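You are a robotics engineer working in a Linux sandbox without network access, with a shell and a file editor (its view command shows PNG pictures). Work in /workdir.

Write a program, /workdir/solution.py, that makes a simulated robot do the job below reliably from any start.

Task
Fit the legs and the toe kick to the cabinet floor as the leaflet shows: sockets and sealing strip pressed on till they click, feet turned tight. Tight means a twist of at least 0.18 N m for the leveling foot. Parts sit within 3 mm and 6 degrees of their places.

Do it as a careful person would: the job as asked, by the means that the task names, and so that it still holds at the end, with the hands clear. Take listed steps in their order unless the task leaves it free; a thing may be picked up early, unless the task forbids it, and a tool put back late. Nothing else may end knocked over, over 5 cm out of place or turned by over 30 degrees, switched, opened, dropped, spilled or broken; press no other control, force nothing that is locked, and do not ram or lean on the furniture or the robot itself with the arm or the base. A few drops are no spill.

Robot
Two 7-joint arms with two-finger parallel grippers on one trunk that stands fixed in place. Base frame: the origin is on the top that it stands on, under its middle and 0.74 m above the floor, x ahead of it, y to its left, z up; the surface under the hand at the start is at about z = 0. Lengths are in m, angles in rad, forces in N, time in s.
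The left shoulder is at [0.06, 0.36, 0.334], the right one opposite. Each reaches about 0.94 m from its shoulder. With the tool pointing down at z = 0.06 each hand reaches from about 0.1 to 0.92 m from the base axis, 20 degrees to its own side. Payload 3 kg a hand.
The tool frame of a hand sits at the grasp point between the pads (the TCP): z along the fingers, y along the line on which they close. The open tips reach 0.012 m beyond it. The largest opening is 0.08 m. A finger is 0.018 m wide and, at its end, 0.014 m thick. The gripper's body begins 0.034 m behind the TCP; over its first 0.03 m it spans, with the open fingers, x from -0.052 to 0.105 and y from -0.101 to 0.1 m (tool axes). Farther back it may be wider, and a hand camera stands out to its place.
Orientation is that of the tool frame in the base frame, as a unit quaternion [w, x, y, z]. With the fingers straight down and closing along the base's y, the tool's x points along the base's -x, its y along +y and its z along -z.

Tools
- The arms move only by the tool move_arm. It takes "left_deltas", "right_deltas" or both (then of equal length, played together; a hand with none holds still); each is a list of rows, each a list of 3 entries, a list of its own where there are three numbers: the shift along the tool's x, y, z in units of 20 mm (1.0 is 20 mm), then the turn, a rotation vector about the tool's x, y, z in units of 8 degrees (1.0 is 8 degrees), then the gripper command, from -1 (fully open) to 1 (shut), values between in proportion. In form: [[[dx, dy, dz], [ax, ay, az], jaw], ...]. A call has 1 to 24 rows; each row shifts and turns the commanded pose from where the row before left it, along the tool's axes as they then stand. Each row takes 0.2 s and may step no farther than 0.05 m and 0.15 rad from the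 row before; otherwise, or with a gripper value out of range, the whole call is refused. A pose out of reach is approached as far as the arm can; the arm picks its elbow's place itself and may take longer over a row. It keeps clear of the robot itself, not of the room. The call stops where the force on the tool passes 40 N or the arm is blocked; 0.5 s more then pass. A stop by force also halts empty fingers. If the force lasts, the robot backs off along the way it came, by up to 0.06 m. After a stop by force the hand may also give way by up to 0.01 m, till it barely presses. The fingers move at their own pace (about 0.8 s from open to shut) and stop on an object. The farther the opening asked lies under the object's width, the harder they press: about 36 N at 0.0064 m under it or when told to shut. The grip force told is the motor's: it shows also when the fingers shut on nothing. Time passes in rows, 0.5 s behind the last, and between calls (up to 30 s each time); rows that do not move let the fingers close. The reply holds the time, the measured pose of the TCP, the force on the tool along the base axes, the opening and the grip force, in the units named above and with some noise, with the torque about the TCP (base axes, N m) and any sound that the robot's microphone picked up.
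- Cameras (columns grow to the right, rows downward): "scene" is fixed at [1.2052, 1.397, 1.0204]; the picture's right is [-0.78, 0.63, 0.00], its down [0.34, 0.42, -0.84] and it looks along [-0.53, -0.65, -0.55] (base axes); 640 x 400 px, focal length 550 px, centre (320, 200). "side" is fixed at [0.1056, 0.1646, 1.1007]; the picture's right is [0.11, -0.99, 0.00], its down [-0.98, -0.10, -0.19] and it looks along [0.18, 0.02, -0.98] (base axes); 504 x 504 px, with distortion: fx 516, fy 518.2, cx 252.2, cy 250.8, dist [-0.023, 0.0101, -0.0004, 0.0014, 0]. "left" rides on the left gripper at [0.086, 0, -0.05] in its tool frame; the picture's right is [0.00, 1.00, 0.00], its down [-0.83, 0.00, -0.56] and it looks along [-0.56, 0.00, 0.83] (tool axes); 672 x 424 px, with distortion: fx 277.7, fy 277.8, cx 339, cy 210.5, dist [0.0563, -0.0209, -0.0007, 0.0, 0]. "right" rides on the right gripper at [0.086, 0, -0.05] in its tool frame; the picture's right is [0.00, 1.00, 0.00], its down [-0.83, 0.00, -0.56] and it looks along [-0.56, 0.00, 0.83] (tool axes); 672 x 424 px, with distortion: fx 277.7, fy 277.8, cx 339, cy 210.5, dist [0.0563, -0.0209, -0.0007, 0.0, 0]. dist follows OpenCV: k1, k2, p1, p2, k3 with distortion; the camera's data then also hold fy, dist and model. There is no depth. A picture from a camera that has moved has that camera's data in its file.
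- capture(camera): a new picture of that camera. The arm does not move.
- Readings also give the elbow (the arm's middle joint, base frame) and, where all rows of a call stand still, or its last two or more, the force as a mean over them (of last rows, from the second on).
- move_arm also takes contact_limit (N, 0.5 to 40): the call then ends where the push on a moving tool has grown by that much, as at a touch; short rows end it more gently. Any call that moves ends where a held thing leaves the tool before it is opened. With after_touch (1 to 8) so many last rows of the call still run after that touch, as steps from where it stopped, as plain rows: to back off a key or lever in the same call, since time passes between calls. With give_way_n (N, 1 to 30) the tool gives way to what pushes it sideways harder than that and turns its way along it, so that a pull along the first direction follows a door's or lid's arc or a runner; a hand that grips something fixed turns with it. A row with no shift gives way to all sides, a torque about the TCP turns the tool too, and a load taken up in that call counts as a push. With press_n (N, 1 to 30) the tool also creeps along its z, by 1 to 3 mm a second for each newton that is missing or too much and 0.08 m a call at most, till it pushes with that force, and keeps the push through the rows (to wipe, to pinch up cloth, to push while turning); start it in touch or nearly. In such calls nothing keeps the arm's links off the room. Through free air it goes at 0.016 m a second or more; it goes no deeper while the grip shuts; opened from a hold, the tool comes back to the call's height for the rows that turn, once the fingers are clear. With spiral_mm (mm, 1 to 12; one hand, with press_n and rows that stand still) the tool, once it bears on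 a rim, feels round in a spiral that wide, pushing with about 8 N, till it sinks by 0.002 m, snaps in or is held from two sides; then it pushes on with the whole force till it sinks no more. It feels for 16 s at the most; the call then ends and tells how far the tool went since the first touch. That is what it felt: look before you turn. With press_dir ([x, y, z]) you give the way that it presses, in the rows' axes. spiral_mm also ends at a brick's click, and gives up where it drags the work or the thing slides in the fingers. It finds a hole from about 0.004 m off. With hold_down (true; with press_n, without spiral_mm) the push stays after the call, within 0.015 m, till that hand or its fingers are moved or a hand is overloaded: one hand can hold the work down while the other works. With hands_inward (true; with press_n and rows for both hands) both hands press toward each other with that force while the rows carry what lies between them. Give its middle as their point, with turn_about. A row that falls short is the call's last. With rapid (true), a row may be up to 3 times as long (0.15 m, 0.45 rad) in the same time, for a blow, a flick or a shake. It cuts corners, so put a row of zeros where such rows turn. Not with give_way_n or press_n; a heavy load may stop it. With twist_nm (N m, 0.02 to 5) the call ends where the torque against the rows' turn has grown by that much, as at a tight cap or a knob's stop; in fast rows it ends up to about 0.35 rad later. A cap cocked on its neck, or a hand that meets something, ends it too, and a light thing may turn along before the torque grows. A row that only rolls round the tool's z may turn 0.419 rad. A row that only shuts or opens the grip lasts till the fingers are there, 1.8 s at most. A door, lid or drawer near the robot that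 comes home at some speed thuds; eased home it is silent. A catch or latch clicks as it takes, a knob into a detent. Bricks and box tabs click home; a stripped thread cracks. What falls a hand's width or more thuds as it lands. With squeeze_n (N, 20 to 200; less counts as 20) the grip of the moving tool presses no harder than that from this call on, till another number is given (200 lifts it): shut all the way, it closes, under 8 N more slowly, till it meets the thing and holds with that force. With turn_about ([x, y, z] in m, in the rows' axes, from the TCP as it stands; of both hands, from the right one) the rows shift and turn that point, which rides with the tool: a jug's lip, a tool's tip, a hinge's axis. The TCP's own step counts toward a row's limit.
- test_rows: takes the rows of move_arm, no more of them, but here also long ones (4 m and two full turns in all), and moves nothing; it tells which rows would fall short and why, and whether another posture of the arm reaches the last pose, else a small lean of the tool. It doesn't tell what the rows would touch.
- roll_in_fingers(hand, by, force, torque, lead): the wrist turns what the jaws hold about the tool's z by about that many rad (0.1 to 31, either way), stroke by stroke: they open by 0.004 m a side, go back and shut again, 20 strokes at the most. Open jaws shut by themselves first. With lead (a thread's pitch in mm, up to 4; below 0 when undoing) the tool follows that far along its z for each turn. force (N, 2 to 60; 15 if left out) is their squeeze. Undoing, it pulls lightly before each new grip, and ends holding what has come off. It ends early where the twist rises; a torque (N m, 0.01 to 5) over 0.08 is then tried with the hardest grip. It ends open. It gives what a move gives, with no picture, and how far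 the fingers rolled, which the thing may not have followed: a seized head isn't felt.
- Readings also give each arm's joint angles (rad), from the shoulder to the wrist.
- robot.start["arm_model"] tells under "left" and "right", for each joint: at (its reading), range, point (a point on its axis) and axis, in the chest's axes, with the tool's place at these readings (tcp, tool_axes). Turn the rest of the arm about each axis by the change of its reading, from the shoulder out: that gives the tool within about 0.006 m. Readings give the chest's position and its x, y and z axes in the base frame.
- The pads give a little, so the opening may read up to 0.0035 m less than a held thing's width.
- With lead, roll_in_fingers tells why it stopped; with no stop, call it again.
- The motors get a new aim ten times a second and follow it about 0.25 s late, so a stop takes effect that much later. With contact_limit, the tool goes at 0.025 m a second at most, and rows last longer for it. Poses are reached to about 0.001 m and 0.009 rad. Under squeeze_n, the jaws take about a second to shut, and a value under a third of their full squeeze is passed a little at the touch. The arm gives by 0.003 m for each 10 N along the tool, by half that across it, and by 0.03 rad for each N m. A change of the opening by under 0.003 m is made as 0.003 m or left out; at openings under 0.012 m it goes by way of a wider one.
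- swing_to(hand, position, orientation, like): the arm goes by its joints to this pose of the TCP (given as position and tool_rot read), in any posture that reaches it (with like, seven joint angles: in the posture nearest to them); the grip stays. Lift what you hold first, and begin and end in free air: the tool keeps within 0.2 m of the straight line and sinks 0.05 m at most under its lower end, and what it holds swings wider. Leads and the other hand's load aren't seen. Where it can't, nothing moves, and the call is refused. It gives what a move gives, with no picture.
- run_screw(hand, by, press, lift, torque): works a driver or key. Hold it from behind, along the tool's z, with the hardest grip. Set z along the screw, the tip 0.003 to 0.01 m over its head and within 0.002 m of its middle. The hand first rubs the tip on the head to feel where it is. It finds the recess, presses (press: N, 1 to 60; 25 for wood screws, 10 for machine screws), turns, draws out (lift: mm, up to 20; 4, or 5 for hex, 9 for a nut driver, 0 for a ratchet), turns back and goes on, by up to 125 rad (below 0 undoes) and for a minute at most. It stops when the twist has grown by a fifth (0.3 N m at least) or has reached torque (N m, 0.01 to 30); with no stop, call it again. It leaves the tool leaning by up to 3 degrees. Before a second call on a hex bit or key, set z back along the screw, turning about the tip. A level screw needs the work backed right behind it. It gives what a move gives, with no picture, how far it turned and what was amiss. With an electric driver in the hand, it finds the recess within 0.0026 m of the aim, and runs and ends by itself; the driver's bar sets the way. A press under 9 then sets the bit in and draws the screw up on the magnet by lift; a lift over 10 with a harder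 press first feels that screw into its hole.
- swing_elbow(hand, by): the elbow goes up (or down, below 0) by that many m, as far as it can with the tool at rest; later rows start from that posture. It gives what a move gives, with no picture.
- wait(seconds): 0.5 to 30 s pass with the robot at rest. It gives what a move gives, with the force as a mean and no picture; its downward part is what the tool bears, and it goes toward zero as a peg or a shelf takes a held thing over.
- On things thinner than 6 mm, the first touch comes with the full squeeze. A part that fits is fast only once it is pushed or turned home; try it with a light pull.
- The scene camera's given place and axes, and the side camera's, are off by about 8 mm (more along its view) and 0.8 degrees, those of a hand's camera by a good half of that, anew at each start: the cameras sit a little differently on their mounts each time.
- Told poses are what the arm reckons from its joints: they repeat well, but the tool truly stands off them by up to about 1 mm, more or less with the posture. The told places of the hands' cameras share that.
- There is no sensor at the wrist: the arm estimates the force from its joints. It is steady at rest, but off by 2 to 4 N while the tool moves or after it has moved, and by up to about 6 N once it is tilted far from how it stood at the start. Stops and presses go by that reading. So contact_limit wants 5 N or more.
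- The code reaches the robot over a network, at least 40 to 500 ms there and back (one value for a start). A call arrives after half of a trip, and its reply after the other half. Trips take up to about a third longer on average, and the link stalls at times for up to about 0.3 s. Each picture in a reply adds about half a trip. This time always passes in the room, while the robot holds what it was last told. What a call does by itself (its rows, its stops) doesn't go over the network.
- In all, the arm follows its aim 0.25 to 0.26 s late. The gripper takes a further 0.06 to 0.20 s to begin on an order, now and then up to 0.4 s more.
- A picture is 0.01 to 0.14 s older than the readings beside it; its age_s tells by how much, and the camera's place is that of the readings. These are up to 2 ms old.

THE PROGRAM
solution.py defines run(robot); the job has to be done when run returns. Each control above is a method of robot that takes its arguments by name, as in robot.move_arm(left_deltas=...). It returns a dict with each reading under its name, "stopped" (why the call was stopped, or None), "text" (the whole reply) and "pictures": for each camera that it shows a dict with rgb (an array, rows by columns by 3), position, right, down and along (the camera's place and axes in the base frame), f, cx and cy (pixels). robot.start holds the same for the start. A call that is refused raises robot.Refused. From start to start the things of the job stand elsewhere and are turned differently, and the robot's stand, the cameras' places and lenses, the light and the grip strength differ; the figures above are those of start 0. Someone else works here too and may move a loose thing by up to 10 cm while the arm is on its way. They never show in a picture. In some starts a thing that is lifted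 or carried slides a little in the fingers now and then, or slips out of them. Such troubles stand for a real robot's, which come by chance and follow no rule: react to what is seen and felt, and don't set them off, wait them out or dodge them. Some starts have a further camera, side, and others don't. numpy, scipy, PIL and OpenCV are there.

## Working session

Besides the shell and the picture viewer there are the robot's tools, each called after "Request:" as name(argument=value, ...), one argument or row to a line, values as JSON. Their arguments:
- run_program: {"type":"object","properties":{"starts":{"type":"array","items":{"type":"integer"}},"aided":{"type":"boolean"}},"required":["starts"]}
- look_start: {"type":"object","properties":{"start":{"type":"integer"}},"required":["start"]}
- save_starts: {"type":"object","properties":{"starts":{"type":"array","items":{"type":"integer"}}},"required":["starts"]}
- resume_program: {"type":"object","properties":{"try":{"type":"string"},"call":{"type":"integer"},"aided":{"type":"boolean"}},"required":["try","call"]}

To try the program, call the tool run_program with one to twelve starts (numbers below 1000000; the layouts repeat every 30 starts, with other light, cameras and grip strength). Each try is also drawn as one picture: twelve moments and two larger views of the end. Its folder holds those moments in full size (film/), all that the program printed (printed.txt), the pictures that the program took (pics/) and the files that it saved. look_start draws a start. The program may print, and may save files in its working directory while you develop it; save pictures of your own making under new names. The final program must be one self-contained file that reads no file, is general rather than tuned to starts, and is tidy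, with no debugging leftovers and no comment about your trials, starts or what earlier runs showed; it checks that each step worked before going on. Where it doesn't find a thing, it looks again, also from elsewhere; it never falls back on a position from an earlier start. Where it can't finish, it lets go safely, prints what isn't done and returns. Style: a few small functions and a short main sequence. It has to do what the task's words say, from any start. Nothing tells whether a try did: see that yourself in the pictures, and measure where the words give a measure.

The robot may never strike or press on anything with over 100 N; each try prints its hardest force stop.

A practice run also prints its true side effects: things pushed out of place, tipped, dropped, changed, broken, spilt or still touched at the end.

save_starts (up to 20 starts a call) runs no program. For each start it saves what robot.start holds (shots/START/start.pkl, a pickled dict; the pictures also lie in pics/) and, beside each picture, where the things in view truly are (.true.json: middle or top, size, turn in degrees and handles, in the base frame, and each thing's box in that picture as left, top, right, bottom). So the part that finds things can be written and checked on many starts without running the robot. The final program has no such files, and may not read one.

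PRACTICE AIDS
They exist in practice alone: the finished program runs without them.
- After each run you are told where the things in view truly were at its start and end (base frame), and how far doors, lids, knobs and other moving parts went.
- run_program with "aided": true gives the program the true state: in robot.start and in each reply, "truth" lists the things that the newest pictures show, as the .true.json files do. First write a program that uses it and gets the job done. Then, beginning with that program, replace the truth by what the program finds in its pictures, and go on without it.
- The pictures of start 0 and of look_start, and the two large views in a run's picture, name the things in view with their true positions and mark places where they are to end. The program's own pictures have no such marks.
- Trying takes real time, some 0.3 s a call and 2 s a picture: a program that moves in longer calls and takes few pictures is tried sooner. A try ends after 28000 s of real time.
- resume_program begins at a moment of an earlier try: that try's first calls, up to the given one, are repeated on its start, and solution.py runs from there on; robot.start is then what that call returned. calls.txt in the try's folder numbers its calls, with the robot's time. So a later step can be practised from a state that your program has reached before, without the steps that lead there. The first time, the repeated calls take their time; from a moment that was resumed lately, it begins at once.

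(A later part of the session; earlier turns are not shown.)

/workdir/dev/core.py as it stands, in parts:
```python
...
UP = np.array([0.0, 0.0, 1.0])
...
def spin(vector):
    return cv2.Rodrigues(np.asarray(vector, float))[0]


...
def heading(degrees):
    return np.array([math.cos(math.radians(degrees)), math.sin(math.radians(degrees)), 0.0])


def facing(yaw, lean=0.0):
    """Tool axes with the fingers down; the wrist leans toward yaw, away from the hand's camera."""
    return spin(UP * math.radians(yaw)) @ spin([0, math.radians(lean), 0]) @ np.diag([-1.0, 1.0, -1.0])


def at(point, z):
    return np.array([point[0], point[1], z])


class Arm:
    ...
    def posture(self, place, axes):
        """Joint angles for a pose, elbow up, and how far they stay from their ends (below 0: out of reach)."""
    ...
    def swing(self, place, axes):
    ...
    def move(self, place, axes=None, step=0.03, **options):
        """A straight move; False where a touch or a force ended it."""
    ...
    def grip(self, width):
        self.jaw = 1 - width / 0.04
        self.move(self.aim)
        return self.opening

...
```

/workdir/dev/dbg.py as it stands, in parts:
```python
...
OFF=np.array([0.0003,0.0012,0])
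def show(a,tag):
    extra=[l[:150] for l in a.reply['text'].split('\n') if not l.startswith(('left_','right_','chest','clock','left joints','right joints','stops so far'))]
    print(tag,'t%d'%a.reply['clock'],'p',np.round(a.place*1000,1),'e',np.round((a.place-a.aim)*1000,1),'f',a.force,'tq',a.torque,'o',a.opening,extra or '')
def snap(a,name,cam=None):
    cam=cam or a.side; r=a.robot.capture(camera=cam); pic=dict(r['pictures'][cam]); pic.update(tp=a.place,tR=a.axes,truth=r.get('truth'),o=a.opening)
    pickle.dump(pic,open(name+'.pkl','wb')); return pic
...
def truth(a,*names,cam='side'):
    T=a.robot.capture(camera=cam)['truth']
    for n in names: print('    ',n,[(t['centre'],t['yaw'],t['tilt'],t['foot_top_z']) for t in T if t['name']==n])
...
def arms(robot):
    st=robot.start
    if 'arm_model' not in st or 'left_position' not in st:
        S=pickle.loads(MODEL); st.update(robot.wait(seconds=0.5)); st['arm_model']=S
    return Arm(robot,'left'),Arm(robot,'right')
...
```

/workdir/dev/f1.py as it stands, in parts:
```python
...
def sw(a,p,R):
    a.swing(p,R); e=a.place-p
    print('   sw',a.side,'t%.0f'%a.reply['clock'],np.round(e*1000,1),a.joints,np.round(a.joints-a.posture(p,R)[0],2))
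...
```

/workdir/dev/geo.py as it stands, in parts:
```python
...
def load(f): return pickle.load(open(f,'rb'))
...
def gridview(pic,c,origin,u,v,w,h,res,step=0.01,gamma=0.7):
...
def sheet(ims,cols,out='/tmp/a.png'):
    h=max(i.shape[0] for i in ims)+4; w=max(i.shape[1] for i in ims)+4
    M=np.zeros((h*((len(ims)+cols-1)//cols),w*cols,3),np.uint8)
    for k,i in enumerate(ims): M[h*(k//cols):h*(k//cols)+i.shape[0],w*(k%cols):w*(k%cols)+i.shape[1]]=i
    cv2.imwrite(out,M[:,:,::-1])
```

View /tmp/a.png

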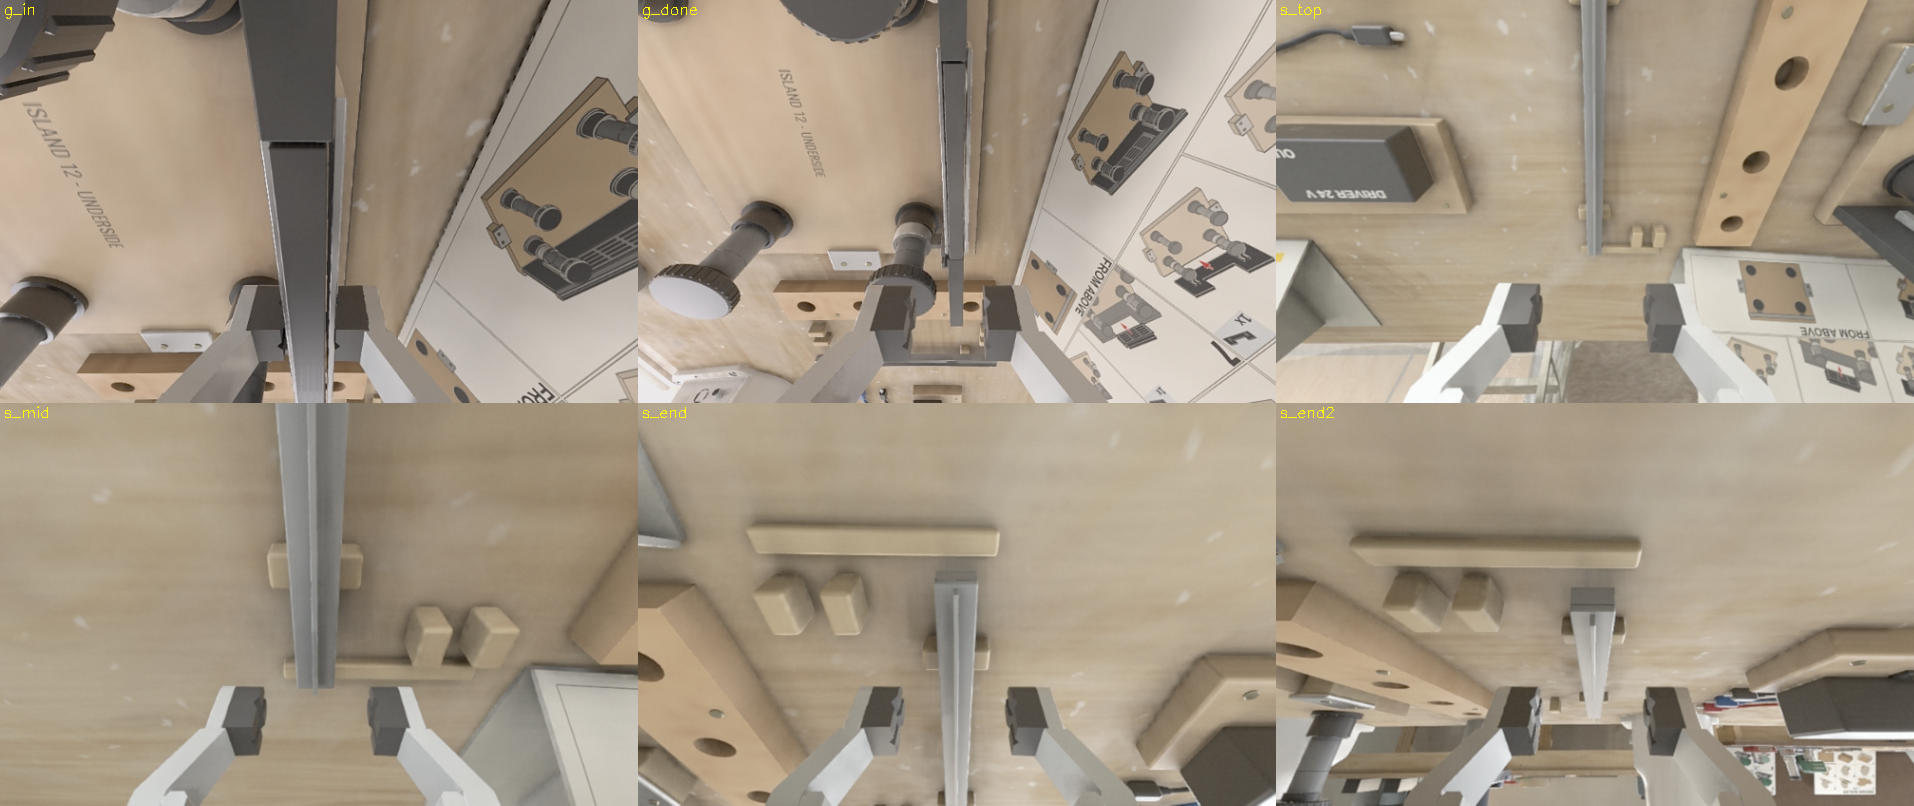

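```bash
cd /workdir/dev; python3 -c "
from geo import *
import glob
seen=set()
for f in sorted(glob.glob('../runs/03[4-9]*/*.pkl')+glob.glob('../runs/040*/*.pkl')):
    p=load(f)
    for t in p.get('truth') or []:
        if t['name'] not in seen or t['name']=='sealing strip' and 'x' not in seen: print(f,t); seen.add(t['name'])
        if t['name']=='sealing strip': seen.add('x')
c=load('cal0.pkl')['right']
ims=[]
for n in ('s_end','s_end2'):
    p=load('../runs/040_start0/%s.pkl'%n)
    for x in (0.535,):
        ims.append(gridview(p,c,[x,-0.235,0.04],[0,1,0],[0,0,-1],0.04,0.04,0.0001,0.005))
p=load('../runs/040_start0/s_end.pkl')
ims.append(gridview(p,c,[0.51,-0.235,0.024],[0,1,0],[1,0,0],0.04,0.04,0.0001,0.005))
p=load('../runs/040_start0/s_mid.pkl')
ims.append(gridview(p,c,[0.51,-0.235,0.024],[0,1,0],[1,0,0],0.04,0.04,0.0001,0.005))
sheet(ims,4)
"
```

```text
../runs/034_start0/k_grip.pkl {'name': 'leg tube', 'centre': [0.263, 0.095, 0.061], 'size': [0.028, 0.028, 0.075], 'yaw': 111.0, 'tilt': 0, 'foot_top_z': [0.023, 0.098]}
../runs/034_start0/k_grip.pkl {'name': 'toe kick clip', 'centre': [0.432, 0.095, 0.057], 'size': [0.037, 0.056, 0.023], 'yaw': -95.0, 'tilt': 0, 'foot_top_z': [0.045, 0.068]}
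../runs/034_start0/k_grip.pkl {'name': 'toe kick', 'centre': [0.38, -0.145, 0.046], 'size': [0.305, 0.02, 0.092], 'yaw': 180.0, 'tilt': 0, 'foot_top_z': [0.0, 0.092]}
../runs/034_start0/k_grip.pkl {'name': 'vent grille', 'centre': [0.597, 0.553, 0.025], 'size': [0.14, 0.017, 0.051], 'yaw': 0.0, 'tilt': 0, 'foot_top_z': [0.0, 0.051]}
../runs/034_start0/k_grip.pkl {'name': 'leg socket', 'centre': [0.263, 0.095, 0.026], 'size': [0.048, 0.048, 0.039], 'yaw': -62.0, 'tilt': 0, 'foot_top_z': [0.006, 0.045]}
../runs/034_start0/k_grip.pkl {'name': 'leveling foot', 'centre': [0.263, 0.095, 0.1], 'size': [0.054, 0.054, 0.037], 'yaw': 170.0, 'tilt': 0, 'foot_top_z': [0.081, 0.118]}
../runs/037_start0/gz130.pkl {'name': 'sealing strip', 'centre': [0.38, -0.215, 0.02], 'size': [0.31, 0.017, 0.016], 'yaw': 0.0, 'tilt': 0, 'foot_top_z': [0.012, 0.028]}
```

View /tmp/a.png

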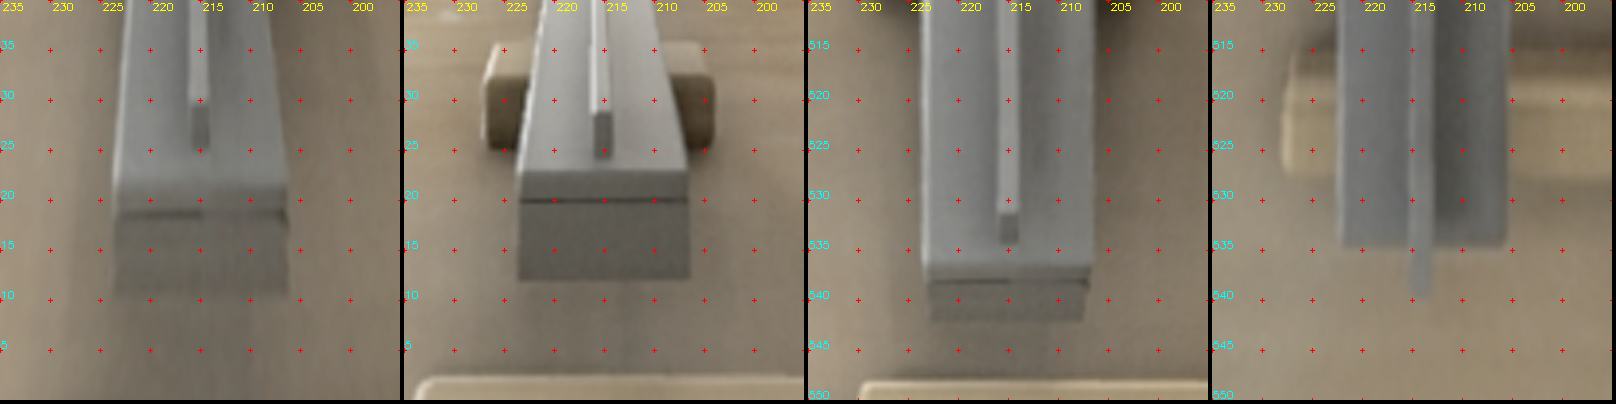

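```bash
cd /workdir; cat > dev/s1.py <<'EOF'
def tk(a,names=('toe kick','sealing strip'),cam='scene'):
    T=[t for t in a.robot.capture(camera=cam)['truth'] if t['name'] in names]
    print('    ',[(t['centre'],t['yaw'],t['tilt'],t['foot_top_z']) for t in T])
def run(robot):
    L,R=arms(robot); R.jaw=0.0
    s=np.array([0.38,-0.215,0.025])+OFF; sw(R,at(s,0.2),facing(0,0)); R.move(at(s,0.06)); R.move(s,step=0.01); R.grip(0); show(R,'grip'); snap(R,'s_grip'); R.move(at(s,0.22),step=0.02); snap(R,'s_high'); tk(R)
    D=facing(90); p=np.array([0.4663,0.196,0])+OFF; R.move(np.array([0.38,0.0,0.22]),D); sw(R,at(p,0.2),D)
    corner=np.array([0,-0.153,-0.013]); wall=at(p,0.110)+[0,-0.1525,0]
    def go(dy,dz,tilt,step=0.003):
        T=spin([math.radians(tilt),0,0]); ok=R.move(wall+[0,dy/1000,dz/1000]-T@corner,T@D,step=step); show(R,'c %.1f %.1f %.1f'%(dy,dz,tilt)); tk(R)
    go(-2.5,8,2,0.02); snap(R,'s_over'); go(-2.5,0,2); go(-2.5,-3,2); snap(R,'s_hook'); go(1,-3,2); snap(R,'s_pull'); go(1,-3,1); go(1,-3,0); go(-0.5,-5,0); go(-0.5,-7,0);  go(-0.5,-9,0); go(-0.5,-11,0); go(-0.5,-13,0); go(-0.5,-15,0); snap(R,'s_in')
EOF
cat dev/core.py dev/dbg.py dev/f1.py dev/s1.py > solution.py
```

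```text
(no output)
```

Request:
resume_program(
  try="040_start0",
  call=696,
  aided=true,
)

```text
start 0: the program ran to its end; ended at 1103 s after 38 calls; force stops 0; side effects: plinth strip is still touched; picture: runs/041_start0/film.png
truly, at the start (base frame, m): leg tube middle [0.26, 0.54, 0.038], turned 0.0 degrees; leg tube middle [0.325, 0.54, 0.038], turned 0.0 degrees; leg tube middle [0.39, 0.54, 0.038], turned 0.0 degrees; leg tube middle [0.455, 0.54, 0.038], turned 0.0 degrees; toe kick clip middle [0.313, 0.615, 0.012], turned -90.0 degrees; toe kick clip middle [0.437, 0.611, 0.012], turned -78.0 degrees; toe kick middle [0.38, -0.146, 0.046], turned -180.0 degrees; vent grille middle [0.597, 0.553, 0.025], turned 0.0 degrees; leg socket middle [0.26, 0.46, 0.023], turned 0.0 degrees; leveling foot middle [0.255, -0.06, 0.022], turned 0.0 degrees; leg socket middle [0.325, 0.46, 0.023], turned 0.0 degrees; leveling foot middle [0.332, -0.06, 0.022], turned 0.0 degrees; leg socket middle [0.39, 0.46, 0.023], turned 0.0 degrees; leveling foot middle [0.409, -0.06, 0.022], turned 0.0 degrees; leg socket middle [0.455, 0.46, 0.023], turned 0.0 degrees; leveling foot middle [0.486, -0.06, 0.022], turned 0.0 degrees
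truly, at the end (base frame, m): leg tube middle [0.263, 0.095, 0.061], turned 111.0 degrees; leg tube middle [0.263, 0.295, 0.061], turned 136.0 degrees; leg tube middle [0.423, 0.095, 0.061], turned 125.0 degrees; leg tube middle [0.423, 0.295, 0.061], turned 155.0 degrees; toe kick clip middle [0.432, 0.096, 0.057], turned -88.0 degrees; toe kick clip middle [0.432, 0.296, 0.057], turned -88.0 degrees; toe kick middle [0.462, 0.197, 0.064], turned -90.0 degrees; vent grille middle [0.467, 0.196, 0.084], turned -90.0 degrees; leg socket middle [0.263, 0.095, 0.026], turned -62.0 degrees; leveling foot middle [0.263, 0.095, 0.1], turned 170.0 degrees; leg socket middle [0.263, 0.295, 0.026], turned -61.0 degrees; leveling foot middle [0.263, 0.295, 0.1], turned 45.0 degrees; leg socket middle [0.423, 0.095, 0.026], turned -62.0 degrees; leveling foot middle [0.423, 0.095, 0.1], turned -175.0 degrees; leg socket middle [0.423, 0.295, 0.026], turned -63.0 degrees; leveling foot middle [0.422, 0.295, 0.1], turned -104.0 degrees
   sw right t1066 [ 0.1 -0.2  0. ] [ 0.407 -0.37   0.023  2.848  0.016  0.665  0.419] [-0.02  0.    0.02 -0.    0.02  0.   -0.01]
grip t1070 p [ 380.5 -213.6   25.1] e [0.2 0.2 0.1] f [-2.1  1.1  2.3] tq [-0.18 -0.09 -0.08] o 0.0165 
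     [([0.462, 0.196, 0.064], -90.0, 0, [0.018, 0.11])]
   sw right t1081 [ 0.   0.4 -0.7] [ 0.913  0.567  0.035  1.606 -0.023  0.97  -0.618] [-0.03  0.    0.03 -0.   -0.02  0.    0.01]
c -2.5 8.0 2.0 t1082 p [466.2 194.6 136.7] e [-0.4 -0.1  0.4] f [-1.4  0.6  0.7] tq [-0.21 -0.34  0.06] o 0.0165 
     [([0.462, 0.196, 0.064], -90.0, 0, [0.018, 0.11])]
c -2.5 0.0 2.0 t1085 p [466.9 194.5 128.2] e [ 0.3 -0.2 -0.1] f [0.  1.1 0.6] tq [-0.21  0.07  0.1 ] o 0.0165 
     [([0.462, 0.196, 0.064], -90.0, 0, [0.018, 0.11])]
c -2.5 -3.0 2.0 t1087 p [466.7 194.2 124.7] e [ 0.1 -0.5 -0.6] f [0.3 1.7 1.4] tq [-0.31  0.18  0.06] o 0.0165 
     [([0.462, 0.196, 0.064], -90.0, 0, [0.018, 0.11])]
c 1.0 -3.0 2.0 t1089 p [466.7 197.4 124.9] e [ 0.1 -0.8 -0.4] f [-1.3 -2.7 -0.1] tq [ 0.13 -0.05  0.06] o 0.0165 
     [([0.462, 0.197, 0.064], -90.0, 0, [0.018, 0.11])]
c 1.0 -3.0 1.0 t1091 p [466.9 197.9 122.9] e [ 0.3 -0.5  0.2] f [-0.6 -0.9  0.4] tq [0.02 0.02 0.02] o 0.0165 
     [([0.462, 0.197, 0.064], -90.0, 0, [0.018, 0.11])]
c 1.0 -3.0 0.0 t1092 p [466.4 198.  119.9] e [-0.2 -0.7 -0.1] f [-0.8  0.3  1.1] tq [-0.12  0.03  0.16] o 0.0165 
     [([0.462, 0.197, 0.064], -90.0, 0, [0.018, 0.11])]
c -0.5 -5.0 0.0 t1094 p [466.5 196.7 117.4] e [-0.1 -0.5 -0.6] f [-0.8  0.3 -0.3] tq [0.   0.01 0.07] o 0.0165 
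     [([0.462, 0.197, 0.064], -90.0, 0, [0.018, 0.11])]
c -0.5 -7.0 0.0 t1096 p [466.4 196.7 116.4] e [-0.2 -0.5  0.4] f [-0.8 -0.4  2.5] tq [-0.2  -0.02  0.01] o 0.0165 
     [([0.462, 0.197, 0.064], -90.0, 0, [0.018, 0.11])]
c -0.5 -9.0 0.0 t1097 p [466.5 196.7 116.3] e [-0.1 -0.5  2.3] f [-0.6 -0.4  4.3] tq [-0.19 -0.03  0.04] o 0.0165 
     [([0.462, 0.197, 0.064], -90.0, 0, [0.018, 0.11])]
c -0.5 -11.0 0.0 t1099 p [466.7 197.  116.3] e [ 0.1 -0.2  4.3] f [-2.3 -2.3  8.6] tq [-0.14 -0.02  0.01] o 0.0165 
     [([0.462, 0.197, 0.064], -90.0, 0, [0.018, 0.11])]
c -0.5 -13.0 0.0 t1100 p [467.  197.5 116.1] e [0.4 0.3 6.1] f [-3.5 -3.9 13. ] tq [-0.21  0.02  0.05] o 0.0165 
     [([0.462, 0.197, 0.064], -90.0, 0, [0.018, 0.11])]
c -0.5 -15.0 0.0 t1102 p [466.9 197.7 116.1] e [0.3 0.5 8.1] f [-3.2 -3.5 16.1] tq [-0.26  0.01  0.04] o 0.0165 
     [([0.462, 0.197, 0.064], -90.0, 0, [0.018, 0.11])]
```

```bash
cd /workdir; tail -2 runs/041_start0/calls.txt; cat > dev/s2.py <<'EOF'
def run(robot):
    L,R=arms(robot); R.jaw=1.0
    for k in range(6):
        R.move(R.aim-0.002*UP); show(R,'p')
        if 'heard' in R.reply['text'] or R.reply['stopped']: break
    R.move(R.aim+(0.008+0.002*k)*UP,step=0.004); show(R,'up'); R.aim=R.place; R.grip(0.022); R.move(at(R.aim,0.2)); snap(R,'done'); sw(R,np.array([0.35,-0.3,0.3]),facing(0)); truth(R,'sealing strip')
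EOF
cat dev/core.py dev/dbg.py dev/f1.py dev/s2.py > solution.py
```

```text
733 1102.6 s capture
734 1103.1 s capture
```

Request:
resume_program(
  try="041_start0",
  call=734,
  aided=true,
)

```text
start 0: the program ran to its end; ended at 1114 s after 8 calls; force stops 0; side effects: none; picture: runs/042_start0/film.png
truly, at the start (base frame, m): leg tube middle [0.26, 0.54, 0.038], turned 0.0 degrees; leg tube middle [0.325, 0.54, 0.038], turned 0.0 degrees; leg tube middle [0.39, 0.54, 0.038], turned 0.0 degrees; leg tube middle [0.455, 0.54, 0.038], turned 0.0 degrees; toe kick clip middle [0.313, 0.615, 0.012], turned -90.0 degrees; toe kick clip middle [0.437, 0.611, 0.012], turned -78.0 degrees; toe kick middle [0.38, -0.146, 0.046], turned -180.0 degrees; vent grille middle [0.597, 0.553, 0.025], turned 0.0 degrees; leg socket middle [0.26, 0.46, 0.023], turned 0.0 degrees; leveling foot middle [0.255, -0.06, 0.022], turned 0.0 degrees; leg socket middle [0.325, 0.46, 0.023], turned 0.0 degrees; leveling foot middle [0.332, -0.06, 0.022], turned 0.0 degrees; leg socket middle [0.39, 0.46, 0.023], turned 0.0 degrees; leveling foot middle [0.409, -0.06, 0.022], turned 0.0 degrees; leg socket middle [0.455, 0.46, 0.023], turned 0.0 degrees; leveling foot middle [0.486, -0.06, 0.022], turned 0.0 degrees
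truly, at the end (base frame, m): leg tube middle [0.263, 0.095, 0.061], turned 111.0 degrees; leg tube middle [0.263, 0.295, 0.061], turned 136.0 degrees; leg tube middle [0.423, 0.095, 0.061], turned 125.0 degrees; leg tube middle [0.423, 0.295, 0.061], turned 155.0 degrees; toe kick clip middle [0.432, 0.096, 0.057], turned -88.0 degrees; toe kick clip middle [0.432, 0.296, 0.057], turned -88.0 degrees; toe kick middle [0.462, 0.197, 0.064], turned -90.0 degrees; vent grille middle [0.467, 0.196, 0.084], turned -90.0 degrees; leg socket middle [0.263, 0.095, 0.026], turned -62.0 degrees; leveling foot middle [0.263, 0.095, 0.1], turned 170.0 degrees; leg socket middle [0.263, 0.295, 0.026], turned -61.0 degrees; leveling foot middle [0.263, 0.295, 0.1], turned 45.0 degrees; leg socket middle [0.423, 0.095, 0.026], turned -62.0 degrees; leveling foot middle [0.423, 0.095, 0.1], turned -175.0 degrees; leg socket middle [0.423, 0.295, 0.026], turned -63.0 degrees; leveling foot middle [0.422, 0.295, 0.1], turned -104.0 degrees
p t1104 p [467.  197.9 116. ] e [0.2 0.1 1.9] f [-4.  -5.  19.5] tq [-0.25  0.02  0.03] o 0.0165 
p t1105 p [467.9 197.5 115. ] e [ 1.1 -0.3  2.9] f [-5.6 -6.2 21.8] tq [-0.3   0.   -0.01] o 0.0165 ['heard: snap']
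up t1106 p [467.1 197.  115. ] e [ 0.3 -0.8 -7.1] f [-1.5  1.7  3.5] tq [-0.13 -0.35 -0.02] o 0.0165 
   sw right t1113 [ 0.4 -0.2  0.4] [ 0.202 -0.803  0.003  2.859  0.     1.084  0.199] [-0.  0.  0.  0. -0. -0. -0.]
     sealing strip []
```

View /workdir/runs/042_start0/film.png

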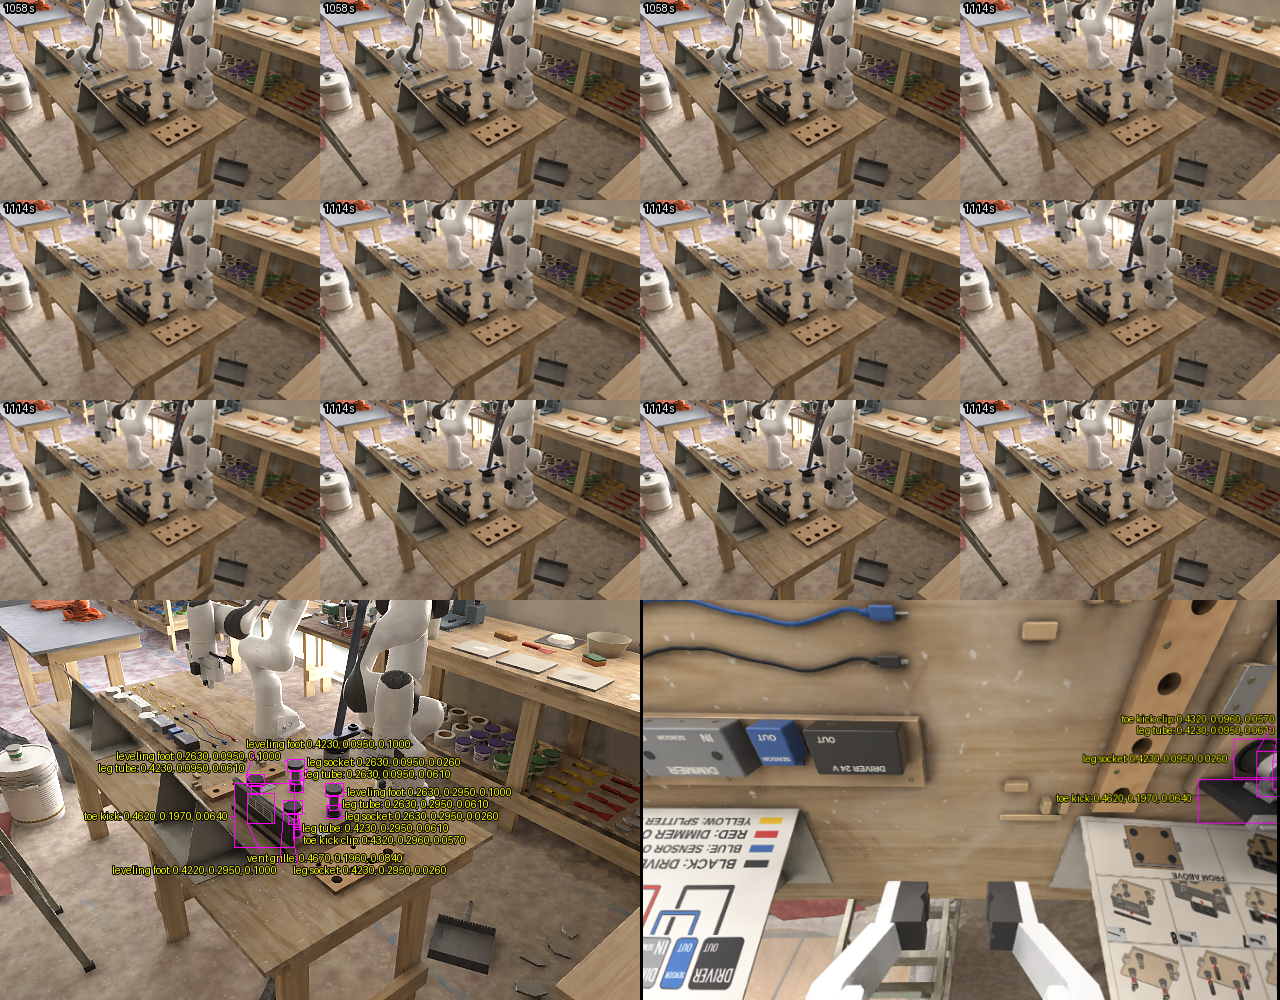

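```bash
cd /workdir/dev; python3 -c "
from geo import *
import json
ims=[]
for s in range(20):
    st=load(f'../shots/{s}/start.pkl'); p=st['pictures']['scene']
    T=json.load(open(f'../shots/{s}/pics/000_scene.true.json'))
    T=T if isinstance(T,list) else T['things']
    g=[t for t in T if t['name']=='vent grille']; c=[t for t in T if t['name']=='toe kick clip']
    print(s,[(t['centre'][:2],t['yaw']) for t in g+c])
    im=gridview(p,np.zeros(6),[0.8,0.72,0],[0,-1,0],[-1,0,0],0.45,0.68,0.0015,0.1)
    ims.append(im)
sheet(ims,7)
"
```

```text
0 [([0.597, 0.553], 0.0), ([0.313, 0.615], -90.0), ([0.437, 0.611], -78.0)]
1 [([0.568, 0.604], 26.0), ([0.269, 0.615], -70.0), ([0.42, 0.607], -112.0)]
2 [([0.55, 0.583], -36.0), ([0.281, 0.62], -92.0), ([0.442, 0.626], -86.0)]
3 [([0.564, 0.597], 6.0), ([0.169, 0.543], -76.0), ([0.361, 0.602], -90.0)]
4 [([0.553, 0.575], -21.0), ([0.295, 0.623], -106.0), ([0.378, 0.613], -86.0)]
5 [([0.534, 0.635], -3.0), ([0.213, 0.595], -84.0), ([0.373, 0.612], -122.0)]
6 [([0.624, 0.579], -29.0), ([0.312, 0.606], -75.0), ([0.435, 0.607], -101.0)]
7 [([0.619, 0.537], 13.0), ([0.261, 0.595], -93.0), ([0.448, 0.616], -109.0)]
8 [([0.537, 0.608], -11.0), ([0.295, 0.6], -106.0), ([0.413, 0.606], -77.0)]
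9 [([0.604, 0.516], -17.0), ([0.259, 0.616], -72.0), ([0.34, 0.624], -91.0)]
10 [([0.502, 0.611], -14.0), ([0.208, 0.632], -89.0), ([0.394, 0.596], -92.0)]
11 [([0.617, 0.571], -27.0), ([0.307, 0.627], -102.0), ([0.5, 0.6], -62.0)]
12 [([0.545, 0.616], -11.0), ([0.253, 0.617], -74.0), ([0.4, 0.619], -102.0)]
13 [([0.58, 0.571], 26.0), ([0.216, 0.631], -98.0), ([0.427, 0.603], -116.0)]
14 [([0.591, 0.566], 22.0), ([0.265, 0.615], -84.0), ([0.341, 0.626], -79.0)]
15 [([0.56, 0.57], 29.0), ([0.316, 0.599], -75.0), ([0.398, 0.605], -79.0)]
16 [([0.579, 0.537], 11.0), ([0.212, 0.597], -89.0), ([0.498, 0.601], -83.0)]
17 [([0.576, 0.602], -20.0), ([0.181, 0.616], -69.0), ([0.333, 0.602], -100.0)]
18 [([0.553, 0.628], -11.0), ([0.224, 0.617], -111.0), ([0.417, 0.607], -71.0)]
19 [([0.571, 0.601], -7.0), ([0.16, 0.543], -68.0), ([0.373, 0.595], -108.0)]
```

View /tmp/a.png

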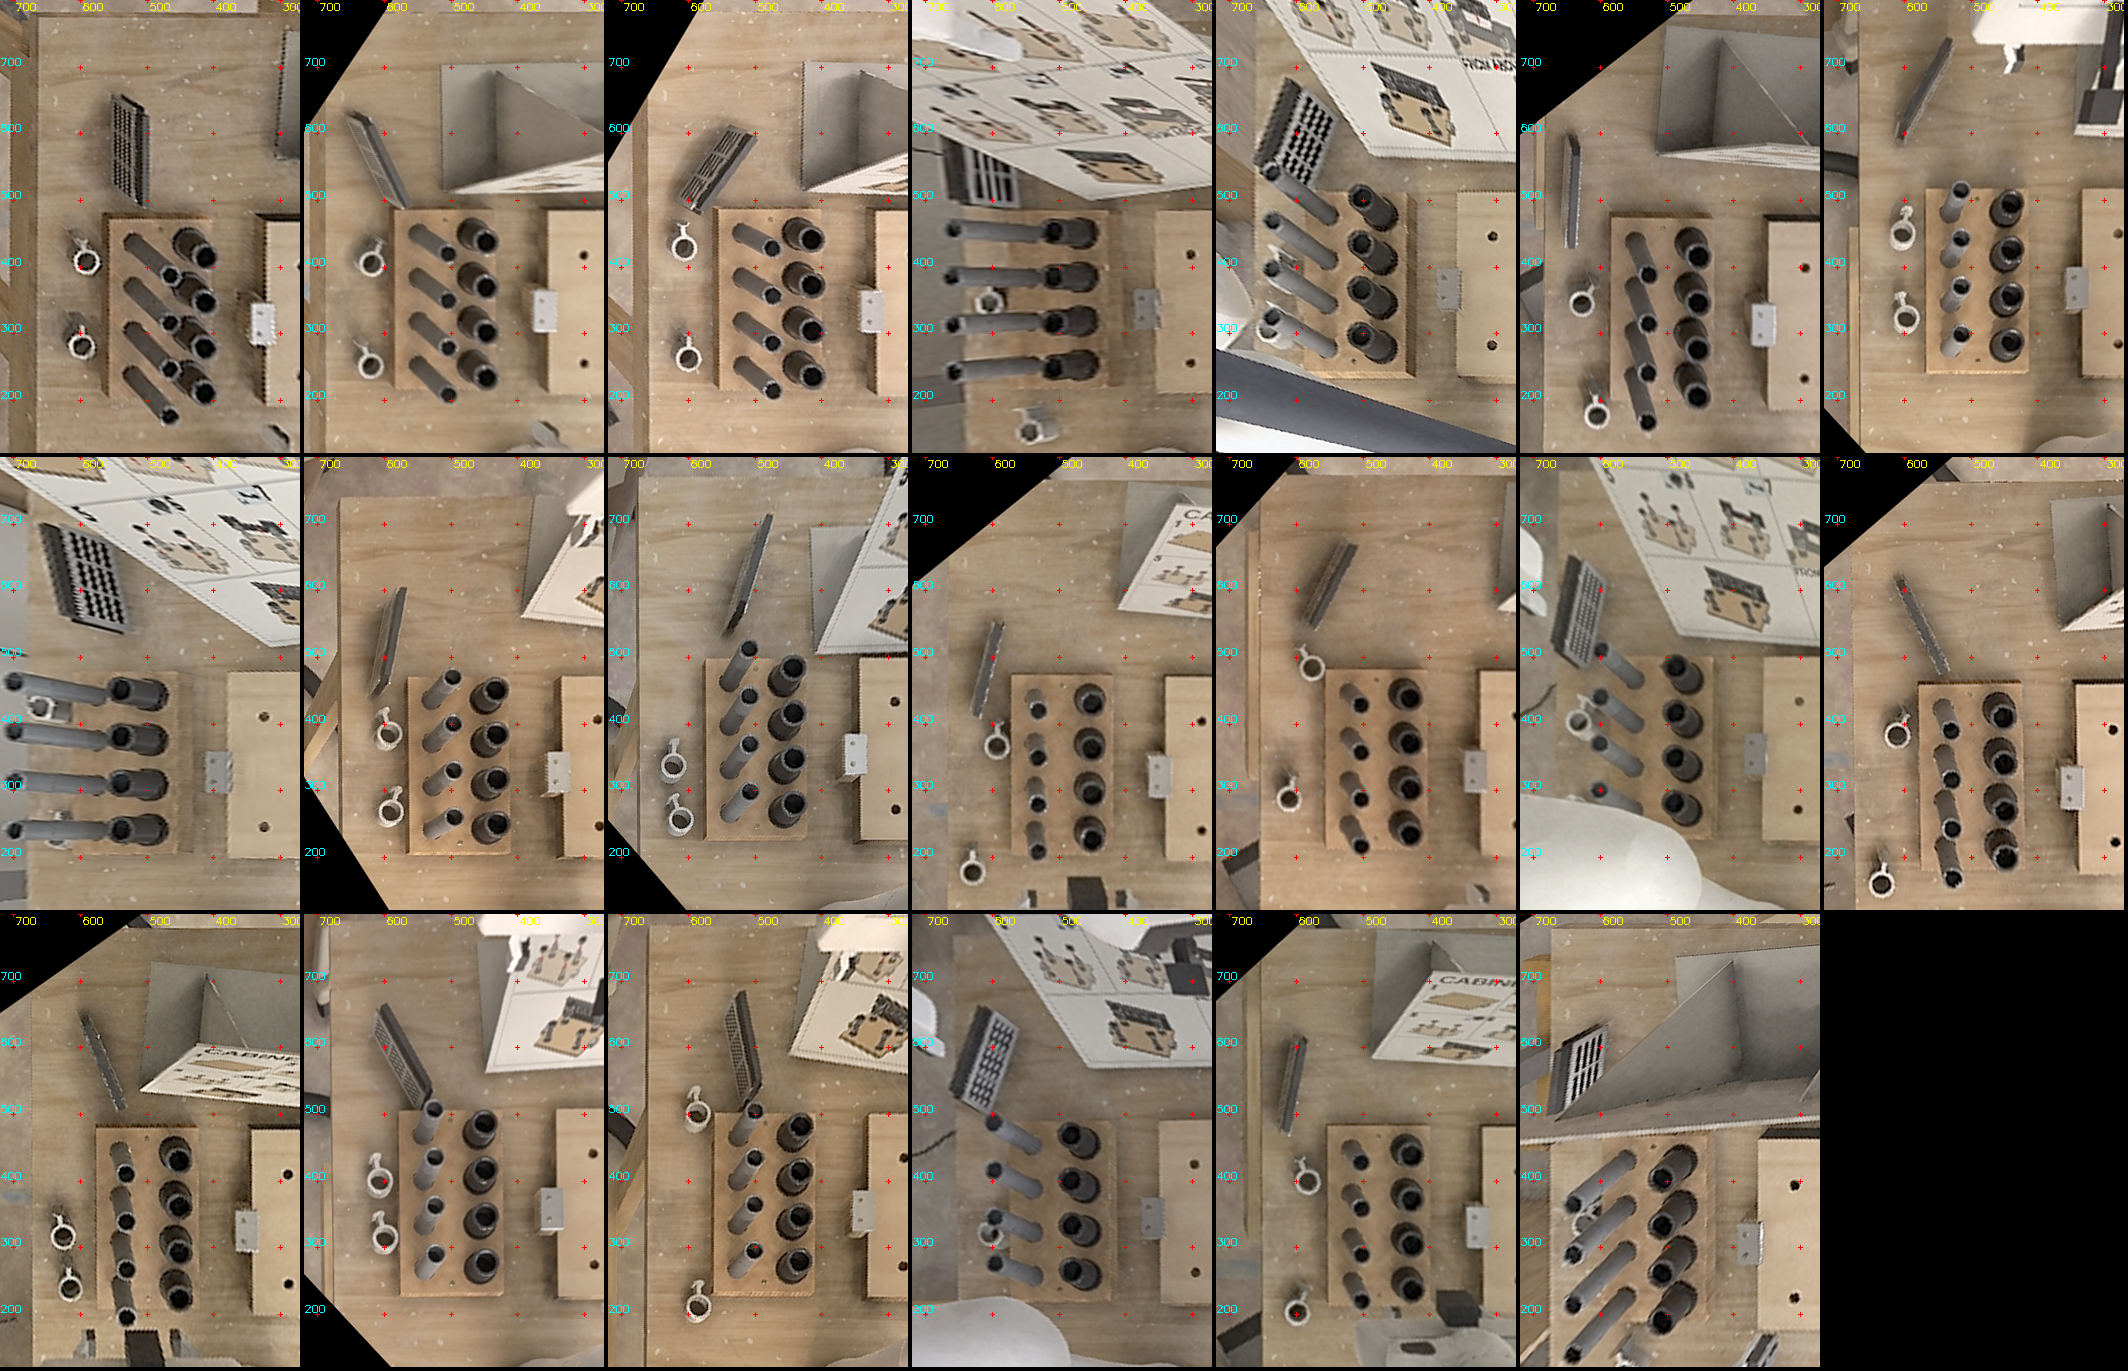

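```bash
cd /workdir; sed -n '/^def run/,$p' runs/005_start0/solution.py; grep -n "def view" -A12 runs/005_start0/solution.py; python3 -c "
import pickle
p=pickle.load(open('runs/040_start0/s_top.pkl','rb'))
print({k:v for k,v in p.items() if k not in ('rgb','truth')})"
```

```text
def run(robot):
    L, R = Arm(robot,'left'), Arm(robot,'right')
    R.go([0.40,-0.25,0.32], down(0))
    for a in (L,R):
        for i,(d,yaw,tilt) in enumerate([(0.3,0,30),(0.24,0,0),(0.24,0,25),(0.28,70,0),(0.26,70,25),(0.26,0,10),(0.28,-70,0),(0.26,-70,25),(0.2,0,10)]):
            look(a,[0.37,0.2,0.02],d,yaw,tilt); a.snap('%s%d'%(a.side,i))
        a.go([0.4,0.2,0.3],down(0))
        if a is L: a.go([0.4,0.58,0.3],down(0))
{'position': array([ 0.2944, -0.2137,  0.2501]), 'right': array([0.0024, 1.    , 0.0048]), 'down': array([ 0.8257, -0.0047,  0.5641]), 'along': array([ 0.5641,  0.0026, -0.8257]), 'f': 277.7, 'cx': 339.0, 'cy': 210.5, 'fy': 277.8, 'dist': array([ 0.0563, -0.0209, -0.0007,  0.    ,  0.    ]), 'model': 'radial', 'age_s': 0.044, 'tp': array([ 0.3801, -0.2137,  0.1998]), 'tR': array([[-9.999960e-01,  1.999996e-03,  1.999996e-03],
       [ 1.999996e-03,  9.999980e-01, -1.999996e-06],
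       [-1.999996e-03,  1.999996e-06, -9.999980e-01]]), 'o': 0.0397}
```

```bash
cd /workdir; cat > dev/c1.py <<'EOF'
def view(a,target,dist,yaw,lean,name):
    D=facing(yaw,lean); sight=D@np.array([-0.42,0,0.907])
    p=np.array(target)-dist*sight-D@np.array([0.086,0,-0.05])
    j,room=a.posture(p,D)
    if room<0.02: print('unreach',name,p,room); return
    high(a); a.swing(at(p,max(p[2],0.22)),D)
    if p[2]<0.22: a.move(p)
    return snap(a,name)
def high(a):
    if a.aim[2]<0.22: a.move(at(a.aim,0.22))
def hover(a,p,opts,name,zs):
    for yaw,lean in opts:
        D=facing(yaw,lean)
        if min(a.posture(np.array(at(p,z)),D)[1] for z in (0.22,zs[-1]))>0.05: break
    else: print('no hover',name,p); return
    high(a); a.swing(at(p,0.22),D)
    for k,z in enumerate(zs): a.move(at(p,z),step=0.02); pic=snap(a,name+'_%d'%k)
    return pic
def run(robot):
    L,R=arms(robot)
    R.move(at(R.aim,0.34)); R.swing(np.array([0.35,-0.45,0.35]),facing(0))
    L.move(at(L.aim,0.32))
    view(L,[0.33,0.38,0],0.38,0,22,'LA'); T=view(L,[0.52,0.5,0],0.4,0,0,'LB')['truth']
    T+=view(L,[0.25,0.58,0],0.3,50,25,'LC')['truth']
    CAL=[(0.26,0,25),(0.24,0,0),(0.28,60,20),(0.28,-60,20),(0.27,-100,0),(0.27,80,0)]
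    for i,(d,y,l) in enumerate(CAL): view(L,[0.345,0.195,0.018],d,y,l,'Lc%d'%i)
    hover(L,[0.39,0.46],[(90,0)],'sock',(0.13,0.09))
    hover(L,[0.26,0.46],[(50,30)],'sockn',(0.11,))
    hover(L,[0.39,0.54],[(0,0)],'tube',(0.15,0.11))
    seen=[]
    for t in T:
        c=np.array(t['centre'])
        if t['name'] in('toe kick clip','vent grille') and all(np.linalg.norm(c-s)>0.02 for s in seen):
            seen.append(c); b=math.degrees(math.atan2(c[1]-0.36,c[0]-0.06))
            if t['name']=='vent grille': pic=hover(L,c-0.04*heading(t['yaw']),[(min(t['yaw'],0),0)],'grille',(0.2,0.16))
            else: pic=hover(L,c,[(b,0),(b,15),(b,30),(b,45)],'clip%d'%len(seen),(0.16,0.1))
            if pic: print(t['name'],t['centre'],t['yaw'],[(u['centre'],u['yaw']) for u in pic['truth'] if u['name']==t['name']])
    high(L); L.swing(np.array([0.1,0.8,0.35]),facing(85))
    view(R,[0.38,-0.08,0],0.36,0,15,'RA')
    for i,(d,y,l) in enumerate([(0.26,0,25),(0.24,30,0),(0.28,90,0),(0.28,-40,20),(0.27,170,0),(0.27,80,-20)]): view(R,[0.345,0.195,0.018],d,y,l,'Rc%d'%i)
    hover(R,[0.409,-0.06],[(90,12)],'foot',(0.16,0.11))
    hover(R,[0.307,-0.15],[(0,0)],'kick',(0.2,0.13))
    view(R,[0.38,-0.18,0.03],0.25,90,20,'RB'); view(R,[0.38,-0.18,0.03],0.25,-70,20,'RC')
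EOF
cat dev/core.py dev/dbg.py dev/c1.py > solution.py
```

```text
(no output)
```

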